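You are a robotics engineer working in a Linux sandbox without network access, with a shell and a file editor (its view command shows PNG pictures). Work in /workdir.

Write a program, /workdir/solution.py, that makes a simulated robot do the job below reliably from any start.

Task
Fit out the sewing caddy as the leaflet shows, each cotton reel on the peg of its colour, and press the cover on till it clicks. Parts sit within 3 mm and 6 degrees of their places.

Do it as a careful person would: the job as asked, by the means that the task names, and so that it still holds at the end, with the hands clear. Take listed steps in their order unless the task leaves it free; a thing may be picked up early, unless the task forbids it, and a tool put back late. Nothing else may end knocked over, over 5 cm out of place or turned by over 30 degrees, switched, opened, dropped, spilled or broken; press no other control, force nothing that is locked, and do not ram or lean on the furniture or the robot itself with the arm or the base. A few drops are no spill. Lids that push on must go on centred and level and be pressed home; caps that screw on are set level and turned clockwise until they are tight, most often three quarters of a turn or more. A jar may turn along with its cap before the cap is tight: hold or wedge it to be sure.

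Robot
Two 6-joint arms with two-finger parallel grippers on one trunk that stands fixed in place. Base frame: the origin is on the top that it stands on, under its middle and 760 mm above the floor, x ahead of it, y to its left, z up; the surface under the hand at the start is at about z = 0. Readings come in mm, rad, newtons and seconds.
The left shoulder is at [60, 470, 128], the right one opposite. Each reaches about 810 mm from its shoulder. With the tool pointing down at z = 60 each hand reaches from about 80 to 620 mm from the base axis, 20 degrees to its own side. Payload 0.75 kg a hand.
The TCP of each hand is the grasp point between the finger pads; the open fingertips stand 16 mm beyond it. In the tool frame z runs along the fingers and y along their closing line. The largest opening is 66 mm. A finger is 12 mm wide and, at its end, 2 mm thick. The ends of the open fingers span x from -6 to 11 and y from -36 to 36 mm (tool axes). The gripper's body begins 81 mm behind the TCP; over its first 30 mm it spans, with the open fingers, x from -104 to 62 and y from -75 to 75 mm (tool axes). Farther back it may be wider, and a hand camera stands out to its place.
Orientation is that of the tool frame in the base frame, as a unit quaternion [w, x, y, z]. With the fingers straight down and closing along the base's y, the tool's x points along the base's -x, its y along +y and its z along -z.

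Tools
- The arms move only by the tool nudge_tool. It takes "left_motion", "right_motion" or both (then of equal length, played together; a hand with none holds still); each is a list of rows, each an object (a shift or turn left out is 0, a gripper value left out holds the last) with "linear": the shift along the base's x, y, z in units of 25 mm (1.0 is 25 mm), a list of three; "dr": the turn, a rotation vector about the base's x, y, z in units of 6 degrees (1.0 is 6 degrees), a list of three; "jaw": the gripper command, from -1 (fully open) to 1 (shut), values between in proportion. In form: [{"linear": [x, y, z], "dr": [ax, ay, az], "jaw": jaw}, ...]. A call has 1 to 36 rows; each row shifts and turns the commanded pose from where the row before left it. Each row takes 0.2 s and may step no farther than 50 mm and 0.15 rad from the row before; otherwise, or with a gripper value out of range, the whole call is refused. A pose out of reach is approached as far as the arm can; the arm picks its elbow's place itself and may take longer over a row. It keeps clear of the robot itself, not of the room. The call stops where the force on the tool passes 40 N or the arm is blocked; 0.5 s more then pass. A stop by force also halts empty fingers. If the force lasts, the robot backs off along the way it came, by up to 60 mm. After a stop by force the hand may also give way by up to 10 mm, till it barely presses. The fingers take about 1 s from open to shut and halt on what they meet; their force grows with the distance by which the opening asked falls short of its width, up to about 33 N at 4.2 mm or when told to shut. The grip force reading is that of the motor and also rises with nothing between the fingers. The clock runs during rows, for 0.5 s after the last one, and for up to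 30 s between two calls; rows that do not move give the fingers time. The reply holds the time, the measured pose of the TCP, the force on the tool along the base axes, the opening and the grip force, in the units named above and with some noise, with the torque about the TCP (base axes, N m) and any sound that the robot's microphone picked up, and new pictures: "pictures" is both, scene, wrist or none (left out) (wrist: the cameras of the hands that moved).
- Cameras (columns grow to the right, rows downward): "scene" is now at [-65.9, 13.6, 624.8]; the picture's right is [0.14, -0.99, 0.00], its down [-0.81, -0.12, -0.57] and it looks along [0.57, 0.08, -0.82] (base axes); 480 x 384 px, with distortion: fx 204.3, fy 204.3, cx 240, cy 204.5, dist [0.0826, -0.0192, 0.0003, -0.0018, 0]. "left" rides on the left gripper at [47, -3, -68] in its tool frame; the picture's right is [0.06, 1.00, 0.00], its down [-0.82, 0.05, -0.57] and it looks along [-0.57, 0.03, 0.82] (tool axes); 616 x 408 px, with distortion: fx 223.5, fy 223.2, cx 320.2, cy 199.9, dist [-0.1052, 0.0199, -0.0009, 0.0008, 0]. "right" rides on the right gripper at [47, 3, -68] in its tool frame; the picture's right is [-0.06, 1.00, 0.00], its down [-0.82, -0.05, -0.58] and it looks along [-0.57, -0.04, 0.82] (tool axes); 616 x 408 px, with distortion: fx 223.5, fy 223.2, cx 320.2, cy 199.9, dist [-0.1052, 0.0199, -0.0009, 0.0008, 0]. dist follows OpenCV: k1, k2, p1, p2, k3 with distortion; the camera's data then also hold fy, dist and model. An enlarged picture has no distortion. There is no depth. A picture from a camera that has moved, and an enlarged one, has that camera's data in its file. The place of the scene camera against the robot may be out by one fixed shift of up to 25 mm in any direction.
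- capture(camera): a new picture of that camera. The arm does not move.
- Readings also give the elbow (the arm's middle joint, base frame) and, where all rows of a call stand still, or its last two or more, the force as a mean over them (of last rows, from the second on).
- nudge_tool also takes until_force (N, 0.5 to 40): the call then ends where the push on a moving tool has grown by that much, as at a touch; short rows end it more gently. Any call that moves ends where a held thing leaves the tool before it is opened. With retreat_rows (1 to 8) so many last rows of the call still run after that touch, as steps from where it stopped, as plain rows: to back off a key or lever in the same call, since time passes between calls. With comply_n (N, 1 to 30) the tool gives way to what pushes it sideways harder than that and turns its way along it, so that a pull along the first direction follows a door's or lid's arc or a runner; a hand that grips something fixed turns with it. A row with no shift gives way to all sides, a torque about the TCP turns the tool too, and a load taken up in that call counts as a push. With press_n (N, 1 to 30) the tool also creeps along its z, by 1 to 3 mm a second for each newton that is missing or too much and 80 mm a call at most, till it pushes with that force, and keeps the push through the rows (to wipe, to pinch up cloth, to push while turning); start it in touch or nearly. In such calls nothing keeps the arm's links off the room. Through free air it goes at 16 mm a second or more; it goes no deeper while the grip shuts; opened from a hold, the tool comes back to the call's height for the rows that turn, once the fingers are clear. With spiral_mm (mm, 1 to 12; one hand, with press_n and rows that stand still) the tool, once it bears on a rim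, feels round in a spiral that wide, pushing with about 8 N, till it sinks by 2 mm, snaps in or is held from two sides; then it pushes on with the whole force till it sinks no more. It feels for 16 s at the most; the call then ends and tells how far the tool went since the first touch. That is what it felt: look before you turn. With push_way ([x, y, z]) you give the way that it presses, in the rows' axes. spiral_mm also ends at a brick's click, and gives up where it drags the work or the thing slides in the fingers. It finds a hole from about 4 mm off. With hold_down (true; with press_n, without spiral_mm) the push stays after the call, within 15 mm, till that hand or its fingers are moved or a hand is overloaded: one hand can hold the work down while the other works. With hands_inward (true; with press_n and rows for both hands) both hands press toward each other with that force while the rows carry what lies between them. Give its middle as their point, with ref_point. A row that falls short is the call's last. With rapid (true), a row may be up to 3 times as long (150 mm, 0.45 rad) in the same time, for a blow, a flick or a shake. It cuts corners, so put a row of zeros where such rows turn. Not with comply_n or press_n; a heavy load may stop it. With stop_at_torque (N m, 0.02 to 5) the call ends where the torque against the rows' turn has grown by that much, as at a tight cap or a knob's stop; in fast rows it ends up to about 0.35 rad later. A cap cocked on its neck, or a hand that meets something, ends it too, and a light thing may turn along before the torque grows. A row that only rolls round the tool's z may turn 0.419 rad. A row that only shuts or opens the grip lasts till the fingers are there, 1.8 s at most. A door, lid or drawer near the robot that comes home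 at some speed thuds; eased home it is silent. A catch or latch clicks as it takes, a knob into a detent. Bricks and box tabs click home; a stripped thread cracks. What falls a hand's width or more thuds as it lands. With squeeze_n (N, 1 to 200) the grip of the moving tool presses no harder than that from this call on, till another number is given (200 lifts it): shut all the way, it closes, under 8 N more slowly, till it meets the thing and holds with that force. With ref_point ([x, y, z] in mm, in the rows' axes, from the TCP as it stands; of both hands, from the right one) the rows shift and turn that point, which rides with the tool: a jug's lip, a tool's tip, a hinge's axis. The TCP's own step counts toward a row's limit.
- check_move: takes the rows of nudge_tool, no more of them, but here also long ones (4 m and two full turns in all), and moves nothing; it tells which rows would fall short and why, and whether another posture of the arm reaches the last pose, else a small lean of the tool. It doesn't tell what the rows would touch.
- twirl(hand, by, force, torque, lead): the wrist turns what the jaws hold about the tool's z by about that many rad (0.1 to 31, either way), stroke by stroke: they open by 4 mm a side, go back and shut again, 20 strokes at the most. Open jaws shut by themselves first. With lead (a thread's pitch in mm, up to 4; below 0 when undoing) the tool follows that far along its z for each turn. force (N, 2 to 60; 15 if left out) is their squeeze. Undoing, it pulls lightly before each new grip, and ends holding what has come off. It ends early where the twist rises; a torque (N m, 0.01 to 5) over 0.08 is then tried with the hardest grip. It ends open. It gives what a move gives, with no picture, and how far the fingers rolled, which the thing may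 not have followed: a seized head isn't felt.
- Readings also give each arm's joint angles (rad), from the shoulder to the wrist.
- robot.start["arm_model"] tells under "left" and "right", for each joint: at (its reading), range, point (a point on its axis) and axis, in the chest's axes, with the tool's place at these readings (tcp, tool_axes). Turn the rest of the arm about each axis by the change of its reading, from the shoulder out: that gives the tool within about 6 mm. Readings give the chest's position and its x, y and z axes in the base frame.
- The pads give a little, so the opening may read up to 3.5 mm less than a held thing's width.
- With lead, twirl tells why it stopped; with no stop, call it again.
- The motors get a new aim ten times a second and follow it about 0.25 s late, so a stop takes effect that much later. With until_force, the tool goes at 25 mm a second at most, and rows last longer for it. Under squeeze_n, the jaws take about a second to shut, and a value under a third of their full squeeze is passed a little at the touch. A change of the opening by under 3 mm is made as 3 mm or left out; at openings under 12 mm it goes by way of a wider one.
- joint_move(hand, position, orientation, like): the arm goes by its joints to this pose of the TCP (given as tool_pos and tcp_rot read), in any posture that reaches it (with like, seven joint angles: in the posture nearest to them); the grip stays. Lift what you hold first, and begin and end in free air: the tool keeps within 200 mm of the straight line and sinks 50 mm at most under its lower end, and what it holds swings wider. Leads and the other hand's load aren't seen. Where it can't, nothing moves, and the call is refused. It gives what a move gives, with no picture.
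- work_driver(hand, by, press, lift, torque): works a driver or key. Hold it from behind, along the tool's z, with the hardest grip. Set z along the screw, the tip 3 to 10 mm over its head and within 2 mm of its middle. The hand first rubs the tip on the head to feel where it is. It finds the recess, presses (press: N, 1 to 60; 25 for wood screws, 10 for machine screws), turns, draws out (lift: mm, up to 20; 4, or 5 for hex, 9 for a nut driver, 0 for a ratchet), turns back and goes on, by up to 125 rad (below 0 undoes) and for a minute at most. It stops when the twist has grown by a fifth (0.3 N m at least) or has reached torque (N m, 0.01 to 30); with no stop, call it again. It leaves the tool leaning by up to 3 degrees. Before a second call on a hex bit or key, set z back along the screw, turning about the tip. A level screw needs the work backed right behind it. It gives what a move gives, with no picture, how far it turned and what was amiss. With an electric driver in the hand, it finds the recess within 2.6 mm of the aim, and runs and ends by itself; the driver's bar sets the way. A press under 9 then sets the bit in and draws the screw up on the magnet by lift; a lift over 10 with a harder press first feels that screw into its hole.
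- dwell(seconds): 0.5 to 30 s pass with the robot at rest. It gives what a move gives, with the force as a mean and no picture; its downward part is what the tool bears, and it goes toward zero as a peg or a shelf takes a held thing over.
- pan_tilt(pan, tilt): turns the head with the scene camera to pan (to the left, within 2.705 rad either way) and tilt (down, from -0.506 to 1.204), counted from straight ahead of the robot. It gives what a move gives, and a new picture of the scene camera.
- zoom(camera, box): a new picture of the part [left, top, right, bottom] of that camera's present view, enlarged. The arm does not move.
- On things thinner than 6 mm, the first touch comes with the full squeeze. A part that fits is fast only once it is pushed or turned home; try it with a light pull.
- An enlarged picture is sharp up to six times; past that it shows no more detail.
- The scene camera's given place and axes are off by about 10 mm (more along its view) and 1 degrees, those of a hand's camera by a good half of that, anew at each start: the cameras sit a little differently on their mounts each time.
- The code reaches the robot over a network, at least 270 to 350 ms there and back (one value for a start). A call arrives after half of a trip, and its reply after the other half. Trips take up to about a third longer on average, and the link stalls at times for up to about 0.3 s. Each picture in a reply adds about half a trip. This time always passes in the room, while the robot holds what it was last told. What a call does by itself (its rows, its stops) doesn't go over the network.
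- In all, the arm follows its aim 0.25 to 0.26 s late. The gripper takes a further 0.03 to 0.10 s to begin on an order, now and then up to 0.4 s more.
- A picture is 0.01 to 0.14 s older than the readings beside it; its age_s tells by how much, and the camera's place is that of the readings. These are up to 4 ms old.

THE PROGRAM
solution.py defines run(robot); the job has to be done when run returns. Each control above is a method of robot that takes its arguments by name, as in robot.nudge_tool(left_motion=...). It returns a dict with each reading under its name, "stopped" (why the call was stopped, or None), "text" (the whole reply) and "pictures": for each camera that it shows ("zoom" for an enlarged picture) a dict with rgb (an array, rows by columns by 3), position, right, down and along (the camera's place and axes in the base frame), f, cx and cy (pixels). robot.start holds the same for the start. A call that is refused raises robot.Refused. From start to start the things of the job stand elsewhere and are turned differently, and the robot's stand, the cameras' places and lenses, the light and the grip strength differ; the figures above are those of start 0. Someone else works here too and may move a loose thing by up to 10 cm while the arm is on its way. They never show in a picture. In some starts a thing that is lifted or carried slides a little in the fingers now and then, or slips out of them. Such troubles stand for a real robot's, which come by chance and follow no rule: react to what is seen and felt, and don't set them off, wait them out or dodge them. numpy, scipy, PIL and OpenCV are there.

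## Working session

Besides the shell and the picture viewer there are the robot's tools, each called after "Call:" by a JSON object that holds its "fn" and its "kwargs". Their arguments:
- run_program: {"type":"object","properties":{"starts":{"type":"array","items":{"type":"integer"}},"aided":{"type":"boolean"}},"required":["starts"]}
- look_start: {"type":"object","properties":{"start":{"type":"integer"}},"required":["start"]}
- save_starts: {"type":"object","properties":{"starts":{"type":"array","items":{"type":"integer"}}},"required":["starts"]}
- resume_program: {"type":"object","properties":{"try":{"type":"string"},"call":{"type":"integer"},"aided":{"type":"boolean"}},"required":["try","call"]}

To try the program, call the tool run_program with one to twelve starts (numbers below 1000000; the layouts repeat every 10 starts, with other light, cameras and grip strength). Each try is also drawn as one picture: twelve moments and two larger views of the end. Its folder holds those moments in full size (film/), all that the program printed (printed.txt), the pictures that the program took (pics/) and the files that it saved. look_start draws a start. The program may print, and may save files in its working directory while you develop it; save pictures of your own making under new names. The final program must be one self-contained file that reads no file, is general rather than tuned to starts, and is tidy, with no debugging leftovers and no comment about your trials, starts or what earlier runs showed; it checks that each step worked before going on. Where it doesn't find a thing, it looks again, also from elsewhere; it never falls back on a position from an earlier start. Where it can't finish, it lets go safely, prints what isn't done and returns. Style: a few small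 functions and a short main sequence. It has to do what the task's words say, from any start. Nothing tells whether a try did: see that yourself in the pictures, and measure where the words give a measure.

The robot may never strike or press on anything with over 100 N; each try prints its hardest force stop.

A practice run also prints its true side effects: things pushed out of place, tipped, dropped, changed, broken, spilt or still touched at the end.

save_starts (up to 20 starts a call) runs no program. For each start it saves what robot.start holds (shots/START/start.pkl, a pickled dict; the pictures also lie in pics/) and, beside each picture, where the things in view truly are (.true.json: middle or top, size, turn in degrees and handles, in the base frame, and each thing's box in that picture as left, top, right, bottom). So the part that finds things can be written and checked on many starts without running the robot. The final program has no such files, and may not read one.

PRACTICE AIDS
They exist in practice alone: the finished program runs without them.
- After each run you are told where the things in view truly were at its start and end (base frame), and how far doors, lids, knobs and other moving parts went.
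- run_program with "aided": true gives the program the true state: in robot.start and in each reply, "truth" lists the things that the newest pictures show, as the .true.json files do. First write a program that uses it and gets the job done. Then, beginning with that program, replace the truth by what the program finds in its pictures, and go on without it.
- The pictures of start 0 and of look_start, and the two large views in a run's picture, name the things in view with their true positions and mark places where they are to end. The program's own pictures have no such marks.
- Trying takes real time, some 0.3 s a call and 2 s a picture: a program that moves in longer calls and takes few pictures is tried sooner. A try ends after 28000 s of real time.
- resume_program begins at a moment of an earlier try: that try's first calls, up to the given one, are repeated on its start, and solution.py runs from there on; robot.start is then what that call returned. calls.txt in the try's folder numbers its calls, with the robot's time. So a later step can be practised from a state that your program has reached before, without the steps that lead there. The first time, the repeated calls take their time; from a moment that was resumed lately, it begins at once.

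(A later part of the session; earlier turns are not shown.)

```bash
cd /workdir; cat src/30_vision.py src/35_find.py
```

```text
# ---------------------------------------------------------------- seeing

Fit = namedtuple('Fit', 'pose share count info')


def likeness(rgb, colour):
    """How well pixels match a colour index (or an array of them), from 0 to 1."""
    hsv = cv2.cvtColor(rgb.reshape(-1, 1, 3), cv2.COLOR_RGB2HSV).reshape(rgb.shape)
    hue, width, low, high = np.moveaxis(RANGES[colour], -1, 0)
    margins = ((width - abs((hsv[..., 0] - hue + 180) % 360 - 180)) / 5,
               (hsv[..., 1] - low) / .12, (high - hsv[..., 1]) / .12, (hsv[..., 2] - 15) / 12)
    return np.prod([np.clip(m + .5, 0, 1) for m in margins], axis=0)


def contrast(inside, outside, colour):
    """How well pairs of pixels match the two sides of an edge of a colour, from -1 to 1."""
    like = likeness(inside, colour)
    step = np.clip(6 * np.log((inside.sum(axis=-1) + 24) / (outside.sum(axis=-1) + 24)), -1, 1)
    plain = like - likeness(outside, colour)
    return np.select([colour == DARK, colour == WHITE, colour == LIGHT, colour >= GREY],
                     [-step, np.maximum(plain, like * step), like * step, like * abs(step) ** .5], plain)


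class Shot:
    """A picture, the pose of its camera, and the things that may hide others in it."""

    def __init__(self, picture, camera, gains=np.ones(3)):
        rgb = np.float32(picture['rgb'])
        burnt = np.clip((rgb - 240) / 15, 0, 1)
        self.rgb = cv2.GaussianBlur(np.float32(rgb * (gains + burnt * (max(gains) - gains))), (0, 0), .7)
        self.size = np.array(self.rgb.shape[1::-1])
        self.f = np.array([picture['f'], picture.get('fy', picture['f'])])
        self.middle = np.array([picture['cx'], picture['cy']]) - .5
        self.dist = np.array(picture.get('dist', np.zeros(5)), float)
        self.camera, self.gains, self.blockers = camera, gains, []

    @property
    def eye(self):
        return self.camera[:3, 3]

    def project(self, points):
        local = (points - self.eye) @ self.camera[:3, :3]
        ab = local[..., :2] / np.maximum(local[..., 2:], 1e-3)
        ab /= np.maximum(1, np.linalg.norm(ab, axis=-1, keepdims=True) / 2.2)
        a, b = ab[..., 0], ab[..., 1]
        k1, k2, p1, p2 = self.dist[:4]
        r2 = a * a + b * b
        k = 1 + k1 * r2 + k2 * r2 * r2 + 2 * p1 * b + 2 * p2 * a
        return self.middle + self.f * np.stack([a * k + p2 * r2, b * k + p1 * r2], axis=-1)

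    def on_level(self, pixels, z):
        """The points at height z that show at these pixels."""
        ab = cv2.undistortPoints((pixels[:, None] - self.middle) / self.f, np.eye(3), self.dist)
        rays = np.c_[ab[:, 0], np.ones(len(ab))] @ self.camera[:3, :3].T
        return self.eye + rays * (z - self.eye[2]) / rays[:, 2:]

    def within(self, pixels, margin=3):
        return ((pixels > margin) & (pixels < self.size - 1 - margin)).all(axis=-1)

    def sample(self, pixels):
        return cv2.remap(self.rgb, pixels.astype(np.float32), None, cv2.INTER_LINEAR,
                         borderMode=cv2.BORDER_REPLICATE)

    def patch(self, point, half, scale):
        """A small picture that looks right at a point, at scale px to the mm and half mm each way."""
        along, n = unit(point - self.eye), int(half * scale)
        right = unit(np.cross(self.camera[:3, 1], along))
        camera = self.camera.copy()
        camera[:3, :3] = np.c_[right, np.cross(along, right), along]
        steps = (np.arange(-2 * n, 2 * n) + .5) / (2 * scale)
        pixels = self.project(point + steps[:, None, None] * camera[:3, 1] + steps[:, None] * right)
        rgb = cv2.resize(self.sample(pixels), (2 * n, 2 * n), interpolation=cv2.INTER_AREA)
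        patch = Shot({'rgb': rgb, 'f': scale * np.linalg.norm(point - self.eye), 'cx': n, 'cy': n}, camera)
        patch.blockers = self.blockers
        return patch

    def paint(self, things, window):
        """Draws things within a window of pixels: the face at each pixel, and those faces."""
        faces = []
        for shape, T in things:
            front = shape.facing(apply(inverse(T), self.eye))
            faces.append((apply(T, shape.quads[front]), shape.normal[front] @ T[:3, :3].T,
                          shape.colour[:-1][front]))
        quads, normals, colours = map(np.concatenate, zip(*faces))
        depth, corners = (quads - self.eye) @ self.camera[:3, 2], self.project(quads)
        drawn = ((corners.max(axis=1) > window[0]) & (corners.min(axis=1) < window[1])).all(axis=1)
        drawn = np.flatnonzero(drawn & (depth.min(axis=1) > 1))
        canvas = np.full(self.rgb.shape[:2], -1, np.int32)
        corners = np.round(corners * 8).astype(np.int32)
        for i in drawn[np.argsort(-depth[drawn].max(axis=1))]:
            cv2.fillConvexPoly(canvas, corners[i], int(i), shift=3)
        return canvas, np.r_[quads[:, 0], [Z]], np.r_[normals, [0 * Z]], np.r_[colours, NONE]

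    def index(self, pixels):
        return tuple(np.round(np.clip(pixels, 0, self.size - 1)).astype(int).T[::-1])

    def edges(self, shape, T, close=False):
        """The edges of a shape at pose T that stand out in this picture, in the shape's frame."""
        edges = shape.edges(apply(inverse(T), self.eye), close)
        points = apply(T, edges[0])
        pixels, _, out = self.frame(points, edges[1] @ T[:3, :3].T)
        seen = self.within(pixels)
        if seen.any():
            window = pixels[seen].min(axis=0) - 3, pixels[seen].max(axis=0) + 3
            canvas, corner, normal, colour = self.paint([(shape, T)] + self.blockers, window)
            for side in (-2, 0, 2):
                face = canvas[self.index(pixels + side * out)]
                seen &= ((corner[face] - points) * normal[face]).sum(axis=1) < (3 if side else .8)
            seen &= (colour[face] != edges[2]) | (edges[2] >= DARK) | close
        return tuple(column[seen] for column in edges)

    def frame(self, points, tangents):
        """Pixels of edge points, and the picture's directions along and out of the edges."""
        pixels = self.project(points)
        along = unit(self.project(points + .1 * tangents) - pixels)
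        return pixels, along, along[..., ::-1] * [-1, 1]

    def offsets(self, edges, T, reach, close=False):
        """How far out from each expected edge the real one lies (px), and if there is one."""
        points, tangents, colours = edges
        pixels, along, out = self.frame(apply(T, points), tangents @ T[:3, :3].T)
        steps = np.arange(-reach - 2, reach + 2.1, .5)
        line = pixels[:, None] + steps[:, None] * out[:, None]
        rgb = sum(self.sample(line + k * along[:, None]) for k in (-1.3, 0, 1.3)) / 3
        slope = np.linalg.norm(rgb[:, 6:-2] - rgb[:, 2:-6], axis=2)
        slope /= 2 * rgb.mean(axis=(1, 2))[:, None] + 20
        score = slope * (contrast(rgb[:, :-8], rgb[:, 8:], colours[:, None]) + .6 * close)
        steps = steps[4:-4]
        before, peak, after = slope[:, :-2], slope[:, 1:-1], slope[:, 2:]
        score = (score * np.exp(-(steps / reach) ** 2))[:, 1:-1] * (peak >= before) * (peak > after)
        k = np.arange(len(points)), score.argmax(axis=1)
        fine = (before[k] - after[k]) / np.minimum(before[k] - 2 * peak[k] + after[k], -1e-9) / 4
        return steps[1 + k[1]] + np.clip(fine, -.25, .25), (score[k] > .04) & self.within(pixels), out

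    def scores(self, shape, T, guesses, width):
        """How well the shape's coloured edges fit the picture at each of many poses like T."""
        points, tangents, colours = shape.edges(apply(inverse(T), self.eye))
        use = np.flatnonzero(colours != ANY)
        use, scores = use[::len(use) // 250 + 1], []
        for some in np.array_split(guesses, len(guesses) // 1000 + 1):
            turns = some[:, :3, :3].transpose(0, 2, 1)
            pixels, _, out = self.frame(points[use] @ turns + some[:, None, :3, 3], tangents[use] @ turns)
            score = contrast(self.sample(pixels - width * out), self.sample(pixels + width * out), colours[use])
            scores.append((score * self.within(pixels)).mean(axis=1))
        return np.concatenate(scores)

    def matching(self, shape, T):
        """The pixels at which the shape should show, its colours there, and how well they agree."""
        canvas, _, _, colours = self.paint([(shape, T)] + self.blockers, (0, self.size))
        mask = (canvas >= 0) & (canvas < shape.facing(apply(inverse(T), self.eye)).sum())
        colours = np.minimum(colours[canvas[mask]], ANY)
        return mask, colours, likeness(self.rgb[mask], colours) if mask.any() else np.zeros(0)

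    def agreement(self, shape, T):
        _, colours, like = self.matching(shape, T)
        return like[colours < ANY].sum() / max((colours < ANY).sum(), 1)

    def showing(self, shape, T):
        """A mask of the pixels that the shape explains."""
        mask, _, like = self.matching(shape, T)
        mask[mask] = like > .3
        return cv2.dilate(np.uint8(mask), np.ones((5, 5)))


def fit(shots, shape, prior, cov, start=None, reaches=(7, 5, 3, 2), close=False):
    """The pose at which the shape's edges best match the pictures, given a rough one."""
    T, stiff = prior if start is None else start, np.linalg.inv(cov)
    for n, reach in enumerate(reaches):
        if n in (0, len(reaches) - 2):
            edges = [shot.edges(shape, T, close) for shot in shots]
        rows, errors, total = [np.zeros((0, 6))], [np.zeros(0)], 0
        for shot, seen in zip(shots, edges):
            if len(seen[0]):
                offset, found, out = shot.offsets(seen, T, reach, close)
                points = apply(T, seen[0][found])
                slope = np.stack([((shot.project(points + .01 * e) - shot.project(points))
                                   * out[found]).sum(axis=1) * 100 for e in (X, Y, Z)], axis=1)
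                rows.append(np.c_[slope, np.cross(points - T[:3, 3], slope)])
                errors.append(offset[found])
                total += len(found)
        rows, errors, step = np.concatenate(rows), np.concatenate(errors), np.zeros(6)
        for scale in np.array([1, .5, .3, .3]) * reach:
            weight = 1 / (1 + ((errors - rows @ step) / scale) ** 2) ** 2
            info = rows.T @ (rows * weight[:, None])
            step = np.linalg.solve(info + stiff, rows.T @ (weight * errors) + stiff @ gap(T, prior))
        T = moved(T, step)
    count = int((abs(errors - rows @ step) < 1).sum())
    return Fit(T, count / max(total, 1), count, info)


def search(shot, shape, prior, cov, draws=1500, tries=4):
    """As fit, where the rough pose may be too far off for its edges to be found from there."""
    steps = np.random.default_rng(0).multivariate_normal(np.zeros(6), cov, draws)
    guesses = poses(prior[:3, 3] + steps[:, :3],
                    Rotation.from_rotvec(steps[:, 3:]) * Rotation.from_matrix(prior[:3, :3]))
    starts = [prior, *guesses[np.argsort(-shot.scores(shape, prior, guesses, 4))[:tries]]]
    return max((fit([shot], shape, prior, cov, start, (10, 7, 5, 3, 2)) for start in starts),
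               key=lambda found: found.count * found.share)


# ---------------------------------------------------------------- finding things

BOARD = np.array([[-100, -365], [245, 327]])
BOARD_TOP = 9.2
WORK_AREA = np.mgrid[-310:331:160, -420:521:235, 0:61:60].reshape(3, -1).T
OUTLOOKS = ((0, 0), (0, 230), (170, 230), (170, 400), (0, 400), (-170, 180), (170, 0), (-120, -60),
            (100, -250), (-80, -250))
TILTS = [pose(turn=2 * np.pi * k / count * Z) @ pose(turn=tilt * DEG * Y)
         for tilt, count in ((0, 1), (20, 8), (42, 12), (65, 16), (90, 24)) for k in range(count)]


def floor_under(point):
    return BOARD_TOP * ((point[..., :2] > BOARD[0]) & (point[..., :2] < BOARD[1])).all(axis=-1)


def in_work_area(point):
    """Whether a point lies in reach before the leaflet and the robot."""
    x, y = point[..., 0], point[..., 1]
    return (x > np.where(y > 80, -300, -190)) & (x < np.where(y > 150, 325, 255)) & (y > -420) & (y < 520)


def white_balance(shot):
    """The gains that make the board's mat a middle grey in a picture of the caddy."""
    points = np.mgrid[-90:235:8, -150:320:8, 9:10].reshape(3, -1).T
    pixels = shot.project(points)
    rgb = shot.sample(pixels[shot.within(pixels)][None])[0]
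    rgb = rgb[rgb.min(axis=1) > .6 * rgb.max(axis=1)]
    tint = np.median(rgb / rgb.mean(axis=1, keepdims=True), axis=0)
    return shot.gains * [127, 130, 133] / tint / np.median(rgb)


def grain(rgb, *maps):
    """Edges as complex numbers: the size tells how clear each is, the angle is twice its own."""
    layers = np.dstack([np.log(rgb + 8), *(cv2.GaussianBlur(m, (0, 0), .8) / 2 for m in maps)])
    gx, gy = (cv2.Sobel(layers, -1, *order) for order in ((1, 0), (0, 1)))
    edge = ((gx + 1j * gy) ** 2).sum(axis=2)
    return edge / (abs(edge) + .5)


def showy(rgb, colour):
    """How well each pixel shows a colour; white has to be brighter than the mat."""
    if colour == DARK:
        light = np.log(rgb.sum(axis=2) + 24)
        return np.clip(4 * (cv2.GaussianBlur(light, (0, 0), 4) - light), 0, 1)
    return likeness(rgb, colour) * (np.minimum(rgb.max(axis=2) / 150, 1) ** 2 if colour in (WHITE, GREY) else 1)


def blobs(shot, kind, most, explained):
    """Points at the middles of the clearest patches that have a part's colour and size."""
    def blurred(layer, width):
        layer = cv2.resize(np.float32(layer * (1 - explained)), None, fx=1 / 3, fy=1 / 3, interpolation=cv2.INTER_AREA)
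        return cv2.GaussianBlur(layer, (0, 0), width * radius)

    colour, radius, _ = kind.mark
    radius *= shot.f[0] / np.linalg.norm(shot.on_level(shot.size[None] / 2, 0) - shot.eye) / 3
    like = showy(shot.rgb, colour)
    response = blurred(like, .6) - blurred(like, 1.5)
    if colour == GREY:   # grey is common, so edges that run all ways count instead
        edges = grain(shot.rgb)
        response = blurred(abs(edges), .75) - np.hypot(blurred(edges.real, .75), blurred(edges.imag, .75))
        response *= np.minimum(3 * blurred(like, .55), 1)
    peaks = (response == cv2.dilate(response, np.ones((int(radius) + 3,) * 2))) & (response > .04)
    pixels = np.argwhere(peaks)[np.argsort(-response[peaks])][:, ::-1] * 3. + 1
    points = shot.on_level(pixels, 20) if len(pixels) else np.zeros((0, 3))
    return points[in_work_area(points)][:most]


class Window:
    """The edges and colours round a point of a picture, over which a part's likeness is slid."""

    def __init__(self, shot, kind, point, reach):
        self.kind, self.scale = kind, 1.2
        self.shot = shot.patch(point, np.linalg.norm(kind.half) * 1.7 + reach, self.scale)
        self.colours = np.unique(kind.shape.colour[kind.shape.spot_face])
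        maps = [showy(self.shot.rgb, c) for c in self.colours]
        edges = grain(self.shot.rgb, *(m for m, c in zip(maps, self.colours) if c < DARK))
        self.maps = np.float32([edges.real, edges.imag, *maps])

    def slide(self, T, reach):
        """The merit of the best shift of pose T across the view, and the shifted pose."""
        shape, n = self.kind.shape, int(reach * self.scale)
        windows = np.lib.stride_tricks.sliding_window_view(self.maps, (2 * n + 1,) * 2, (1, 2))

        def total(channels, pixels, weights):
            column, row = np.clip(np.round(pixels).astype(int) - n, 0, windows.shape[1] - 1).T
            return np.maximum(np.tensordot(np.float32(weights), windows[channels, row, column], 1), 0)

        eye = apply(inverse(T), self.shot.eye)
        points, tangents, _ = shape.edges(eye)
        pixels, _, out = self.shot.frame(apply(T, points), tangents @ T[:3, :3].T)
        angle, merit = (out @ [1, 1j]) ** 2, 1
        lengthwise = (angle * angle.sum().conj()).real > 0
        for some in (lengthwise, ~lengthwise):
            merit *= total(np.repeat([0, 1], some.sum()), np.tile(pixels[some], (2, 1)),
                           np.r_[angle.real[some], angle.imag[some]] / some.sum()) ** .5
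        weight = (unit(eye - shape.spot) * shape.normal[shape.spot_face]).sum(axis=1)
        seen = weight > .2
        colour = np.searchsorted(self.colours, shape.colour[shape.spot_face[seen]])
        weight = weight[seen] / np.sqrt(np.bincount(colour, weight[seen]))[colour]
        merit *= total(2 + colour, self.shot.project(apply(T, shape.spot[seen])), weight / weight.sum()) ** 1.5
        merit *= min(len(out) / self.kind.outline, 1) ** .5
        row, column = np.unravel_index(merit.argmax(), merit.shape)
        return merit.max(), pose(self.shot.camera[:3, :2] @ [column - n, row - n] / self.scale) @ T


def resting(kind, T, eye):
    """Pose T, slid along the line of sight until the part rests on what is under it."""
    T, ray = T.copy(), T[:3, 3] - eye
    for _ in range(2):
        T[:3, 3] += ray * (floor_under(T[:3, 3]) + kind.depth(T) - T[2, 3]) / ray[2]
    return T


def slack(kind, T, shift, height, tilt):
    """The covariance of a part's rough pose; a round part's turn about its axis does not show."""
    cov = spread(shift, shift, height, tilt, tilt, tilt)
    if kind.round:
        cov[3:, 3:] -= .999 * cov[3, 3] * np.outer(T[:3, 2], T[:3, 2])
    return cov


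def identify(shot, kind, point, reach=12):
    """The merit and the pose with which a round part best explains the picture near a point."""
    def rated(T, reach):
        merit, T = window.slide(T, reach)
        leaning = .9 - .06 * kind.half[2] / kind.half[0]
        return merit * (1.1 if T[2, 2] > .998 else 1 if abs(T[2, 2]) < .15 else leaning), T

    window = Window(shot, kind, point, reach)
    rough = [rated(resting(kind, pose(point - T[:3, :3] @ kind.mark[2]) @ T, shot.eye), reach) for T in TILTS]
    results = [(0, rough[0][1])]
    for k, (merit, T) in enumerate(rough[:1] + sorted(rough[1:], key=first, reverse=True)[:3]):
        if merit > .08:
            T = resting(kind, T, shot.eye)
            found = fit([shot.patch(T[:3, 3], 45, 1.6)], kind.shape, T, slack(kind, T, 4, 2, 8 if k else .2),
                        reaches=(4, 3, 2, 2))
            results.append((rated(found.pose, 1)[0] * found.share ** .3, found.pose))
    return max(results, key=first)


def first(pair):
    return pair[0]


def long_parts(shot, kind, explained):
    """Merits and poses of a long part, tried beside every long straight edge in the picture."""
    _, beside, ridge = kind.mark
    grey = cv2.normalize(np.log(shot.rgb[..., 0] + 8), None, 0, 255, cv2.NORM_MINMAX, cv2.CV_8U)
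    ends = cv2.createLineSegmentDetector().detect(grey)[0].reshape(-1, 2, 2).astype(float)
    ends = ends[explained[shot.index(ends.mean(axis=1))] == 0]
    ends = shot.on_level(ends.reshape(-1, 2), kind.foot + kind.half[2] + ridge[2]).reshape(-1, 2, 3)
    grid = np.array([(side * beside + x, y, 0) for side in (1, -1) for x in (-2, 0, 2) for y in range(-84, 85, 4)])
    rough, tried = [], []
    for a, b in ends:
        if np.linalg.norm(b - a) > max(kind.half[1] / 6, 14) and in_work_area((a + b) / 2):
            for turn in np.arange(2 // len(kind.turns)) * np.pi + np.arctan2(*(b - a)[1::-1]) + np.pi / 2:
                T = pose((a + b) / 2 - ridge, turn * Z)
                guesses = poses(apply(T, grid), Rotation.from_rotvec([turn * Z] * len(grid)))
                scores = shot.scores(kind.shape, T, guesses, 2)
                rough.append((scores.max(), guesses[scores.argmax()]))
    for _, T in sorted(rough, key=first, reverse=True):
        if len(tried) < 16 and all(np.linalg.norm(gap(T, other)[:3]) > 4 for other in tried):
            tried.append(T)
            found = fit([shot], kind.shape, T, spread(4, 4, 1, .3, .3, 2), reaches=(6, 4, 3, 2))
            yield found.share * shot.agreement(kind.shape, found.pose), found.pose


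def recognise(shot, wanted, known):
    """Finds the wanted parts, where the known things do not already explain the picture."""
    explained, wanted, found = np.zeros(shot.rgb.shape[:2], np.uint8), list(wanted), []
    for shape, T in known:
        explained |= shot.showing(shape, T)
    coloured = [kind for kind in wanted if kind.round and kind is not BOBBIN]
    for group in ([RACK], [COVER], [LONG], [SHORT], coloured, [BOBBIN]):
        candidates = []
        for kind in filter(wanted.__contains__, dict.fromkeys(group)):
            if kind.round:
                points = blobs(shot, kind, 24 if kind is BOBBIN else 6, explained)
                candidates += [(*identify(shot, kind, point), kind) for point in points]
            else:
                candidates += [(*pair, kind) for pair in long_parts(shot, kind, explained)]
        for merit, T, kind in sorted(candidates, key=first, reverse=True):
            if kind in wanted and merit > kind.least:
                own = shot.showing(kind.shape, T)
                if (own & explained).sum() < .5 * own.sum():
                    wanted.remove(kind)
                    found.append((kind, T))
                    explained |= own
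    return found, explained
```

```bash
cd /workdir; cat src/40_arm.py src/50_setup.py src/55_plan.py
```

```text
# ---------------------------------------------------------------- the arms

JOINTS = [0, 1, 3, 4, 5, 6]
UPPER_ARM, FOREARM, HAND = np.array([59.55, 0, 300]), 300, 199.75
REACH = 597   # of the wrist; a straighter elbow locks the arm
SAG = np.array([0, 39, 34, 100, 75, 0]) * 1e-6      # rad by which a joint gives, per mm of lever
GIVE = np.array([4, 4, 4, 15, 15, 15]) * 1e-6       # the same for each N that the tool pushes with
FRICTION = np.array([4.5, 10.3, 8, .6, .5, 3]) * 1e-3 # rad by which a joint trails its command
LEARNING = np.array([0, .3, .3, .5, .5, 0])         # share of a joint's miss that is made up for
WIDEST, EMPTY = 66, .9   # the opening of the open fingers, and the most that empty shut ones read

# Sections of a finger from its tip back: z, then x from and to, then y beyond half the opening.
FINGER = ((15.6, -1.4, 8.5, 0, 2), (-10, -10.7, 13.7, 2.6, 13.2), (-25, -16.2, 16.7, 4.1, 19.8),
          (-50, -25.3, 21.8, 6.7, 30.7))


def jaw(opening):
    return max(1 - 2 * float(opening) / WIDEST, -1)


def fingers(opening):
    faces = []
    for side in (1, -1):
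        rings = [[(x, side * (opening / 2 + y), z)
                  for x, y in ((x0, y0), (x1, y0), (x1, y1), (x0, y1))[::side]]
                 for z, x0, x1, y0, y1 in FINGER]
        faces += loft(rings, 'dark none none')
    return Shape(faces, 1.5)


def camera_of(picture):
    axes = np.array([picture['right'], picture['down'], picture['along']]).T
    return pose(picture['position'], Rotation.from_matrix(axes).as_rotvec())


def box_round(wide, points, least=60):
    """The box of a wide view that holds the points, as far as they are in view."""
    pixels = np.clip(wide.project(points), 0, wide.size)
    low, high = pixels.min(axis=0), pixels.max(axis=0)
    half = wide.size / 2 * min(max(*((high - low) / wide.size), least / wide.size[1]), 1)
    middle = np.clip((low + high) / 2, half, wide.size - half)
    return [int(v) for v in np.r_[middle - half, middle + half]]


def enlarge(robot, head, points):
    picture = robot.zoom(camera='scene', box=box_round(head, points))['pictures']['zoom']
    return Shot(picture, head.camera, head.gains)


def mosaic(robot, head, points):
    """A sharp picture of all the points in the head's view, pieced together from enlarged ones."""
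    pixels, tile = np.clip(head.project(points), 0, head.size), head.size // 6
    low, high = pixels.min(axis=0), pixels.max(axis=0)
    low, high = np.minimum(low, head.size - tile), np.maximum(high - tile, 0)
    counts = np.ceil(abs(high - low) / (.85 * tile)).astype(int) + 1
    pictures = [robot.zoom(camera='scene', box=[int(v) for v in np.r_[corner, corner + tile]])['pictures']['zoom']
                for corner in itertools.product(*map(np.linspace, low, high, counts))]
    f = min(5.5 * head.f[0], 1200)
    scales = np.array([[f / p['f']] for p in pictures])
    corners = -scales * [(p['cx'], p['cy']) for p in pictures]
    origin = corners.min(axis=0)
    size = tuple(((corners + scales * head.size).max(axis=0) - origin).astype(int))
    ramps = [np.minimum(np.arange(1, n + 1), np.arange(n, 0, -1)) for n in head.size[::-1]]
    weight, total = np.float32(np.minimum.outer(*ramps))[..., None], 1e-6
    for picture, scale, corner in zip(pictures, scales, corners):
        warp = np.c_[scale * np.eye(2), corner - origin + (scale - 1) / 2]
        total = total + cv2.warpAffine(np.dstack([picture['rgb'] * weight, weight]), warp, size)
    whole = {'rgb': total[..., :3] / total[..., 3:], 'f': f, 'cx': -origin[0], 'cy': -origin[1]}
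    return Shot(whole, head.camera, head.gains)


class Arm:
    """One arm, with the errors of its base, its joints and its camera's mount as far as known."""

    def __init__(self, robot, side):
        self.robot, self.side, self.base = robot, side, np.eye(4)
        model = robot.start['arm_model'][side]
        self.root = np.add(robot.start['chest position'], model['point'][1])
        self.limits = np.array(model['range'])[JOINTS]
        self.error = np.zeros(15)
        self.cov = np.diag(np.r_[20, 20, 4, np.array([2, .6, .8, 3.5, 2, 2]) * DEG,
                                 6, 4, 12, np.full(3, .6 * DEG)] ** 2)
        self.heard = ''
        self.note(robot.start)
        self.lens = robot.start['pictures'][side]
        self.mount = inverse(self.reading) @ camera_of(self.lens)
        self.command, self.bias, self.gains = None, np.zeros(6), np.ones(3)

    def chain(self, q):
        """Tool poses in the robot's own frame for rows of joint angles."""
        q = np.atleast_2d(q)
        upper = Rotation.from_euler('ZY', np.c_[-q[:, 0], q[:, 1]])
        fore = upper * Rotation.from_rotvec(q[:, 2:3] * Y)
        tool = fore * Rotation.from_euler('ZYZ', q[:, 3:] * [-1, 1, -1])
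        return poses(self.root + upper.apply(UPPER_ARM) + fore.apply(FOREARM * Z)
                     + tool.apply(HAND * Z), tool)

    def unchain(self, T, reach=605):
        """The joint angles for tool poses in the robot's own frame, with the wrist kept within reach."""
        T = np.reshape(T, (-1, 4, 4))
        x, y, z = (T[:, :3, 3] - HAND * T[:, :3, 2] - self.root).T
        upper, far = np.linalg.norm(UPPER_ARM), np.minimum(np.sqrt(x * x + y * y + z * z), reach)
        heading, slope = np.arctan2(y, x), np.arctan2(np.hypot(x, y), z)
        up, down = (np.arccos(np.clip((a * a + far * far - b * b) / (2 * a * far), -1, 1))
                    for a, b in ((upper, FOREARM), (FOREARM, upper)))
        shoulder = slope - up - np.arctan2(UPPER_ARM[0], UPPER_ARM[2])
        fore = Rotation.from_euler('ZY', np.c_[heading, slope + down])
        wrist = (fore.inv() * Rotation.from_matrix(T[:, :3, :3])).as_euler('ZYZ')
        return np.c_[-heading, shoulder, slope + down - shoulder, wrist * [-1, 1, -1]]

    def joints(self, goals):
        return self.unchain(inverse(pose(self.error[:3]) @ self.base) @ goals, REACH) - self.error[3:9]

    def tools(self, path):
        return pose(self.error[:3]) @ self.base @ self.chain(path + self.error[3:9])

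    def frames(self, error):
        """Where the tool and its camera are, given these errors."""
        tool = pose(error[:3]) @ self.base @ self.chain(self.q + error[3:9])[0]
        return tool, tool @ moved(self.mount, error[9:])

    @property
    def tool(self):
        return self.frames(self.error)[0]

    @property
    def shoulder(self):
        return apply(self.base, self.root) + self.error[:3]

    def reach(self, tools):
        return np.linalg.norm(tools[:, :3, 3] - HAND * tools[:, :3, 2] - self.shoulder, axis=1)

    def bearing(self, point):
        return np.arctan2(*(point - self.shoulder)[1::-1])

    def note(self, reply):
        w, *xyz = reply[f'{self.side}_tcp_rot']
        self.reading = pose(reply[f'{self.side}_tool_pos'], Rotation.from_quat([*xyz, w]).as_rotvec())
        self.q = self.unchain(self.reading)[0]
        self.opening, self.reply = reply[f'{self.side}_gripper_width'], reply
        self.heard += reply.get('heard', '')

    def send(self, rows, **options):
        self.note(self.robot.nudge_tool(**{f'{self.side}_motion': rows}, **options))
        return self.reply['stopped']

    def levers(self, q, along=0):
        """By how many mm a point on the tool's z rises for each rad of each joint."""
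        def height(angles):
            return (self.chain(angles) @ [0, 0, along, 1])[:, 2]
        return np.stack([height(q + d) - height(q) for d in 1e-3 * np.eye(6)], axis=1) * 1e3

    def sagging(self, q):
        """The commands at which the joints rest at angles q."""
        return q + SAG * self.levers(q, -110) + self.bias

    def anchor(self):
        """Sets the commanded pose anew, so that it is known; to be done in free air."""
        self.command = self.chain(self.sagging(self.q[None]))[0]
        x, y, z, w = Rotation.from_matrix(self.command[:3, :3]).as_quat().tolist()
        self.note(self.robot.joint_move(hand=self.side, position=self.command[:3, 3].tolist(),
                                        orientation=[w, x, y, z]))

    def route(self, goals, pace):
        """Joint angles row by row: along straight lines, or by the joints where the tool turns far."""
        here, path, t = self.tool, [self.q], np.linspace(0, 1, 41)[:, None]
        for goal in goals:
            step = gap(here, goal)
            if np.linalg.norm(step[3:]) < .2:
                fine = self.joints(np.array([moved(here, step * k) for k in t]))
            else:
                T = self.chain(path[-1] + t * (self.joints(goal) - path[-1]))
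                T[:, 2, 3] = np.maximum(T[:, 2, 3], np.linspace(T[0, 2, 3], T[-1, 2, 3], len(T)))
                fine = self.unchain(T, REACH)
            T = self.chain(fine)
            shifts = np.linalg.norm(np.diff(T[:, :3, 3], axis=0), axis=1)
            turns = np.linalg.norm(np.diff(T[:, :3, :3], axis=0), axis=(1, 2)) / np.sqrt(2)
            cost = np.r_[0, np.cumsum(np.maximum(shifts / pace, turns / .11) + 1e-6)]
            marks = np.linspace(0, cost[-1], int(cost[-1]) + 2)[1:]
            path += list(np.transpose([np.interp(marks, cost, angles) for angles in fine.T]))
            here = goal

    def follow(self, path, opening=None, free=True, **options):
        """Follows rows of joint angles, leading each joint by its sag and friction; tells of a stop."""
        leads = list(itertools.accumulate(np.diff(path, axis=0), initial=np.zeros(6),
                                          func=lambda lead, step: np.clip(lead + step / .001, -1, 1)))
        leads = np.array(leads[1:] + [leads[-1]] * 2 + [leads[-1] * [0, 0, 0, 1, 1, 1]])
        rows = []
        for T in self.chain(self.sagging(np.r_[path[1:], [path[-1]] * 3]) + leads * FRICTION):
            step, self.command = gap(self.command, T), T
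            parts = int(max(np.linalg.norm(step[:3]) / 49, np.linalg.norm(step[3:]) / .149)) + 1
            rows += [{'linear': (step[:3] / 25 / parts).tolist(),
                      'dr': (step[3:] / (6 * DEG) / parts).tolist()}] * parts
        if opening is not None:
            rows[0] = {**rows[0], 'jaw': jaw(opening)}
        for start in range(0, len(rows), 36):
            if self.send(rows[start:start + 36], **options):
                self.command = self.chain(self.sagging(self.q[None]))[0]
                return self.reply['stopped']
        if free and abs(path[-1] - self.q).max() > .12:
            return 'the arm fell short'
        if free:
            self.bias = np.clip(self.bias + (path[-1] - self.q) * LEARNING, -.03, .03)
        return None

    def go(self, *goals, pace=32, **options):
        return self.follow(self.route(goals, pace), **options)

    def ease(self, goal, point, **options):
        """Brings a point of the tool a short way to its place in the goal, and the tool to its heading.

        This is done by the wrist, which has little friction; the shoulder helps to change the height.
        """
        def miss(angles):
            T = self.tools(angles)[0]
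            return np.r_[apply(goal, point) - apply(T, point), 100 * gap(T, goal)[5]]

        q = self.q.copy()
        sinks = abs(miss(q)[2]) > 1.5
        joints, rows = [1, 3, 4, 5][1 - sinks:], [2, 0, 1, 3][1 - sinks:]
        for _ in range(2):
            J = np.array([miss(q) - miss(q + d) for d in 1e-4 * np.eye(6)[joints]]).T[rows] * 1e4
            q[joints] += np.linalg.solve(J.T @ J + 100 * np.eye(len(rows)), J.T @ miss(q)[rows])
        return self.follow(np.linspace(self.q, q, 2 + sinks), **options)

    def settle(self, goal, point, within, span=0):
        """Brings a point of the tool, and a span each side of it, to the goal; tells if it is near."""
        for attempt in range(9):
            miss = apply(goal, point) - apply(self.tool, point)
            across = np.hypot(np.linalg.norm(miss[:2]), span * gap(self.tool, goal)[5] / 2)
            near = np.linalg.norm(miss) < 3.5
            if across < within and abs(miss[2]) < 1.5 or attempt == 8 or attempt > 2 and not near:
                return near
            if attempt < 2 and not near:
                self.go(goal, pace=8)
            else:
                self.ease(goal, point)

    def press(self, force):
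        """Pushes straight down with about this force, and eases off again."""
        q = self.q
        self.follow(np.linspace(q, q - GIVE * self.levers(q[None])[0] * force, 7), free=False)
        self.follow(np.array([self.q, self.q]), free=False)

    def grip(self, opening, **options):
        self.send([{'jaw': jaw(opening)}], **options)

    def view(self, picture, things=()):
        """A picture of the hand's camera, in which the fingers and these things may hide others."""
        tool, camera = self.frames(self.error)
        shot = Shot(picture, camera, self.gains)
        shot.blockers = [(fingers(self.opening), tool), *things]
        return shot

    def look(self, things=(), points=None):
        """Takes a picture, wide or enlarged on some points."""
        if points is None:
            picture = self.robot.capture(camera=self.side)['pictures'][self.side]
        else:
            box = box_round(self.view(self.lens), points, 80)
            picture = self.robot.zoom(camera=self.side, box=box)['pictures']['zoom']
        self.q = self.unchain(camera_of(picture) @ inverse(self.mount))[0]
        return self.view(picture, things)

    def calibrate(self, shot, shape, carried=False):
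        """Updates the errors from a picture of the caddy or of the fingers; tells if they were seen."""
        def seen(error):
            tool, camera = self.frames(error)
            return shot.camera @ inverse(camera) @ (tool if carried else np.eye(4))

        def slope(error):
            return np.array([gap(seen(error), seen(error + d)) for d in 1e-4 * np.eye(15)]).T * 1e4

        if not carried:
            self.cov[:3, :3] += .3 ** 2 * np.eye(3)
        J, error = slope(self.error), self.error
        cov = J @ self.cov @ J.T + spread(.6, .6, .6, .15, .15, .15)
        rough = np.trace(cov[:3, :3]) > 9
        found = (search if rough else fit)(*(shot if rough else [shot],), shape, seen(error), cov)
        if found.share < .4 or found.count < 40:
            return False
        noise = inverse(found.info / 3 + inverse(100 * cov)) + spread(.15, .15, .15, .07, .07, .07)
        for _ in range(3):
            J = slope(error)
            gain = self.cov @ J.T @ inverse(J @ self.cov @ J.T + noise)
            error = self.error + gain @ (gap(seen(error), found.pose) + J @ (error - self.error))
        self.error, self.cov = error, self.cov - gain @ J @ self.cov
        return True


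# ---------------------------------------------------------------- getting ready

class Unfinished(Exception):
    """A step that could not be done."""


def around(T, *half):
    """The corners of a box about a pose."""
    return apply(T, np.array(list(itertools.product((-1, 1), repeat=3))) * half)


def park(arm):
    """Takes the arm up and out to its own side, clear of the work and of the head's view."""
    heading = arm.bearing(apply(arm.base, arm.root * [1, 1.2, 1] + 300 * X))
    rest = aim(apply(pose(arm.shoulder, heading * Z), [270, 0, 170]), heading, 0)
    for _ in range(4):
        if np.linalg.norm(gap(arm.tool, rest)) < 25:
            return
        if arm.go(raised(arm.tool, max(230 - arm.tool[2, 3], 0)), rest):
            arm.anchor()
    raise Unfinished(f'the {arm.side} arm is stuck')


def find_tray(robot):
    """The head's wide view, and the tray's pose as the head sees it from the robot's frame."""
    for pan, tilt in ((.2, 1), (-.2, .9), (.6, .9)):
        picture = robot.pan_tilt(pan=pan, tilt=tilt)['pictures']['scene']
        wide = Shot(picture, camera_of(picture))
        mask = cv2.morphologyEx(np.uint8(likeness(wide.rgb, NAMES.index('tray')) > .5),
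                                cv2.MORPH_OPEN, np.ones((3, 3)))
        outlines = cv2.findContours(mask, cv2.RETR_EXTERNAL, cv2.CHAIN_APPROX_SIMPLE)[0]
        for outline in sorted(outlines, key=cv2.contourArea, reverse=True)[:3]:
            middle, size, angle = cv2.minAreaRect(np.float32(wide.on_level(outline[:, 0], 25)[:, :2]))
            angle = (angle + 90 * (size[0] > size[1]) + 90) % 180 - 90
            guesses = [pose((*middle, 0), (angle + turn) * DEG * Z) for turn in (0, 180)]
            shot = enlarge(robot, wide, around(guesses[0], 120, 160, 30))
            found = max((search(shot, TRAY, T, spread(8, 8, 15, 1, 1, 2)) for T in guesses),
                        key=lambda found: found.count)
            if found.share > .45:
                return wide, found.pose
    raise Unfinished('the tray was not found')


def viewpoint(point, heading, lean, distance):
    """The tool pose whose fingers point at a point from this far."""
    return aim(point, heading, lean) @ pose(-distance * Z)


def calibrate(arm):
    """Shows the hand's camera its own fingers, and the caddy from several sides."""
    inward, bearing = -np.sign(arm.root[1]), arm.bearing(np.zeros(3))
    views = ((0, 10, 170), (50, 15, 140), (-50, 25, 150), (10, 35, 170), (-90, 0, 140), (0, 0, 200))
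    fingers_seen = views_taken = 0
    for turn, lean, distance in views:
        arm.go(viewpoint((0, -30 * inward, 20), bearing + inward * turn * DEG, lean * DEG, distance))
        if fingers_seen < 2:
            shot = arm.look(points=around(arm.tool, 20, 55, 20))
            shot.blockers = []
            fingers_seen += arm.calibrate(shot, fingers(arm.opening), carried=True)
        shot = arm.look()
        if arm.calibrate(shot, TRAY):
            arm.gains, views_taken = white_balance(shot), views_taken + 1
        if views_taken == 4 and fingers_seen:
            return
    raise Unfinished(f'the {arm.side} arm could not be calibrated')


def get_ready(robot, arms):
    """Parks the arms, finds the caddy and takes it as the frame; gives the head's view."""
    for arm in arms:
        arm.anchor()
        park(arm)
    head, tray = find_tray(robot)
    head.camera = inverse(tray) @ head.camera
    head.gains = white_balance(head)
    for arm in arms:
        arm.base = inverse(pose(tray[:3, 3] * [1, 1, 0], np.arctan2(tray[1, 0], tray[0, 0]) * Z))
        calibrate(arm)
        park(arm)
    return head


# ---------------------------------------------------------------- planning grasps

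Plan = namedtuple('Plan', 'cost arm grasp start seat')
PINCH = np.array([3.5, 0, 13])   # the point of the tool that grips
CLEAR = 85                       # what is carried passes at this height
GRID = np.mgrid[-460:480, -620:640].transpose(1, 2, 0)
MARGINS = ((8, .3), (5, 1), (3, 3), (1, np.inf))  # mm round the hand, and the cost of lacking them
# Boxes of the hand behind its fingers: x from and to, half the width in y, z from and to.
HAND_BOXES = ((-34, 14, 80, -110, -76), (34, 66, 16, -113, -81), (-109, -54, 28, -150, -104),
              (-39, 39, 39, -230, -101), (-34, 24, 45, -80, -52))
HAND_BODY = Shape([face for x0, x1, y, z0, z1 in HAND_BOXES
                   for face in block((x1 - x0) / 2, y, 5, z0, z1, 'dark ' * 3, ((x0 + x1) / 2, 0))], 20)


def hand_points(opening):
    """Points on the surface of the hand."""
    z = np.r_[15.6:-10:-2.5, -10:-52:-5]
    x0, x1, y0, y1 = (np.interp(-z, *np.array(FINGER)[:, [0, k]].T * [[-1], [1]]) for k in range(1, 5))
    points = [np.c_[x0 + t * (x1 - x0), side * (opening / 2 + y), z]
              for t in np.linspace(0, 1, 5) for side in (1, -1) for y in (y0, y1)]
    for x0, x1, y, z0, z1 in HAND_BOXES:
        box = np.stack(np.meshgrid(*(np.linspace(a, b, (b - a) // 11 + 2)
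                                     for a, b in ((x0, x1), (-y, y), (z0, z1)))), axis=-1)
        points.append(box[(box == box.min(axis=(0, 1, 2))).any(axis=-1) | (box == box.max(axis=(0, 1, 2))).any(axis=-1)])
    return np.concatenate(points)


def ground(arms, shot, explained):
    """Heights of the board, the leaflet's stand, the robot, and whatever hides the desk behind."""
    x, y = GRID[..., 0], GRID[..., 1]
    heights = np.maximum(floor_under(GRID), 2.04 * (x - 254) * (y > -275) * (y < 150))
    bodies = [((215, 245), 11, 24), ((215, 305), 11, 24), (arms[0].base[:2, 3], 60, 700)]
    for arm in arms:
        bodies += [(arm.shoulder[:2], 110, 25), (arm.shoulder[:2], 100, 200)]
    for middle, radius, top in bodies:
        heights = np.maximum(heights, top * (np.linalg.norm(GRID - middle, axis=-1) < radius))
    behind = (x > 255) & (y >= 150)
    tint = shot.rgb / (shot.rgb.sum(axis=2, keepdims=True) + 1)
    cells = np.c_[GRID[behind], 0 * x[behind]]
    pixels = shot.project(cells)
    desk = np.median(tint[shot.index(pixels[shot.within(pixels) & (cells[:, 0] < 300)])], axis=0)
    bare = cv2.medianBlur(np.uint8(np.linalg.norm(tint - desk, axis=2) < .07) | explained, 9)
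    hidden = True
    for z in range(0, 240, 8):
        pixels = shot.project(cells + z * Z)
        hidden &= ~shot.within(pixels) | (bare[shot.index(pixels)] == 0)
        heights[behind] += hidden * np.where(shot.within(pixels), 4, 12)
    return heights


def relief(heights, things):
    """The height map with these things on it, widened by each of the margins."""
    tops = np.zeros(heights.shape, np.float32)
    quads = np.concatenate([apply(T, shape.quads) for shape, T in things])
    for quad in quads[np.argsort(quads[..., 2].max(axis=1))]:
        cv2.fillConvexPoly(tops, np.int32(8 * (quad[:, :2] - GRID[0, 0])[:, ::-1]), quad[:, 2].max(), shift=3)
    return [cv2.dilate(np.float32(np.maximum(tops, heights)) + r / 4,
                       cv2.getStructuringElement(cv2.MORPH_ELLIPSE, (2 * r + 1,) * 2)) for r, _ in MARGINS]


def room(body, tools, maps):
    """The least height of a body's points over each map, in each tool pose."""
    points = body @ tools[:, :3, :3].transpose(0, 2, 1) + tools[:, None, :3, 3]
    cells = np.clip(np.round(points[..., :2] - GRID[0, 0]), 0, np.array(GRID.shape[:2]) - 1).astype(int)
    return np.array([(points[..., 2] - heights[cells[..., 0], cells[..., 1]]).min(axis=1) for heights in maps])


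def headroom(tool):
    """How far the tool has to rise for its fingers to pass over everything."""
    return np.maximum(CLEAR + 12 - tool[..., 2, 3], 35)


def backed_off(tool):
    """Tool poses drawn back along the fingers till these pass over everything."""
    out = tool.copy()
    out[..., :3, 3] += tool[..., :3, 2] * headroom(tool)[..., None] / np.minimum(tool[..., 2:3, 2], -.3)
    return out


def strain(arm, tools, opening, maps, lift):
    """The cost of working in each tool pose, from the reach, the joints and the room for the hand."""
    cost = np.where(abs(tools[:, 2, 1]) < .3, 10 * tools[:, 2, 1] ** 2, np.inf)
    for T in (tools, raised(tools, lift), backed_off(tools)):
        q, reach = arm.joints(T), arm.reach(T)
        able = ((q > arm.limits[:, 0] + .15) & (q < arm.limits[:, 1] - .15)).all(axis=1)
        able &= (reach < REACH) & (q[:, 4] > .3) & (abs(q[:, 3]) < 2) & (T[:, 2, 2] < -.45)
        cost += np.where(able, (np.maximum(reach - 540, 0) / 70) ** 2 + q ** 2 @ [0, 0, 0, .05, 0, .02], np.inf)
    able = np.isfinite(cost)
    rooms = room(hand_points(opening), tools[able], maps)
    cost[able] += np.where(rooms.T < 0, [penalty for _, penalty in MARGINS], 0).sum(axis=1)
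    return cost


def level(kind, T):
    """The same pose of a round part, spun so that its y axis is level."""
    return T @ pose(turn=np.arctan2(T[2, 1], T[2, 0]) * Z) if kind.round and T[2, 2] < .999 else T


def plan(arms, kind, start, seat, maps, failed=()):
    """The best way for an arm to take a part from one pose to another, unlike the grips that failed."""
    starts = np.array([level(kind, start @ end) @ turn for end in kind.ends for turn in kind.turns])
    seats, plans = level(kind, seat) @ kind.turns, []
    usual = 15 if seat[2, 2] > .5 else 75
    for lean, shallow in itertools.product(range(usual - 75, usual + 46, 5), (0, 2.5)):
        grasp = aim(kind.grip, kind.heading, lean * DEG) @ pose(-PINCH - shallow * Z)
        for arm in arms:
            pick, put = (strain(arm, T @ grasp, min(kind.width + spare, WIDEST), maps, CLEAR + kind.half[2] - T[0, 2, 3])
                         for T, spare in ((starts, 12), (seats, 5)))
            for tool in failed:
                pick += 3 * (np.linalg.norm((starts @ grasp - tool)[:, :3, :3], axis=(1, 2)) < .5)
            cost = pick.min() + put.min() + ((lean - usual) / 35) ** 2 + shallow
            plans.append(Plan(cost, arm, grasp, starts[pick.argmin()], seats[put.argmin()]))
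    return min(plans, key=first)
```

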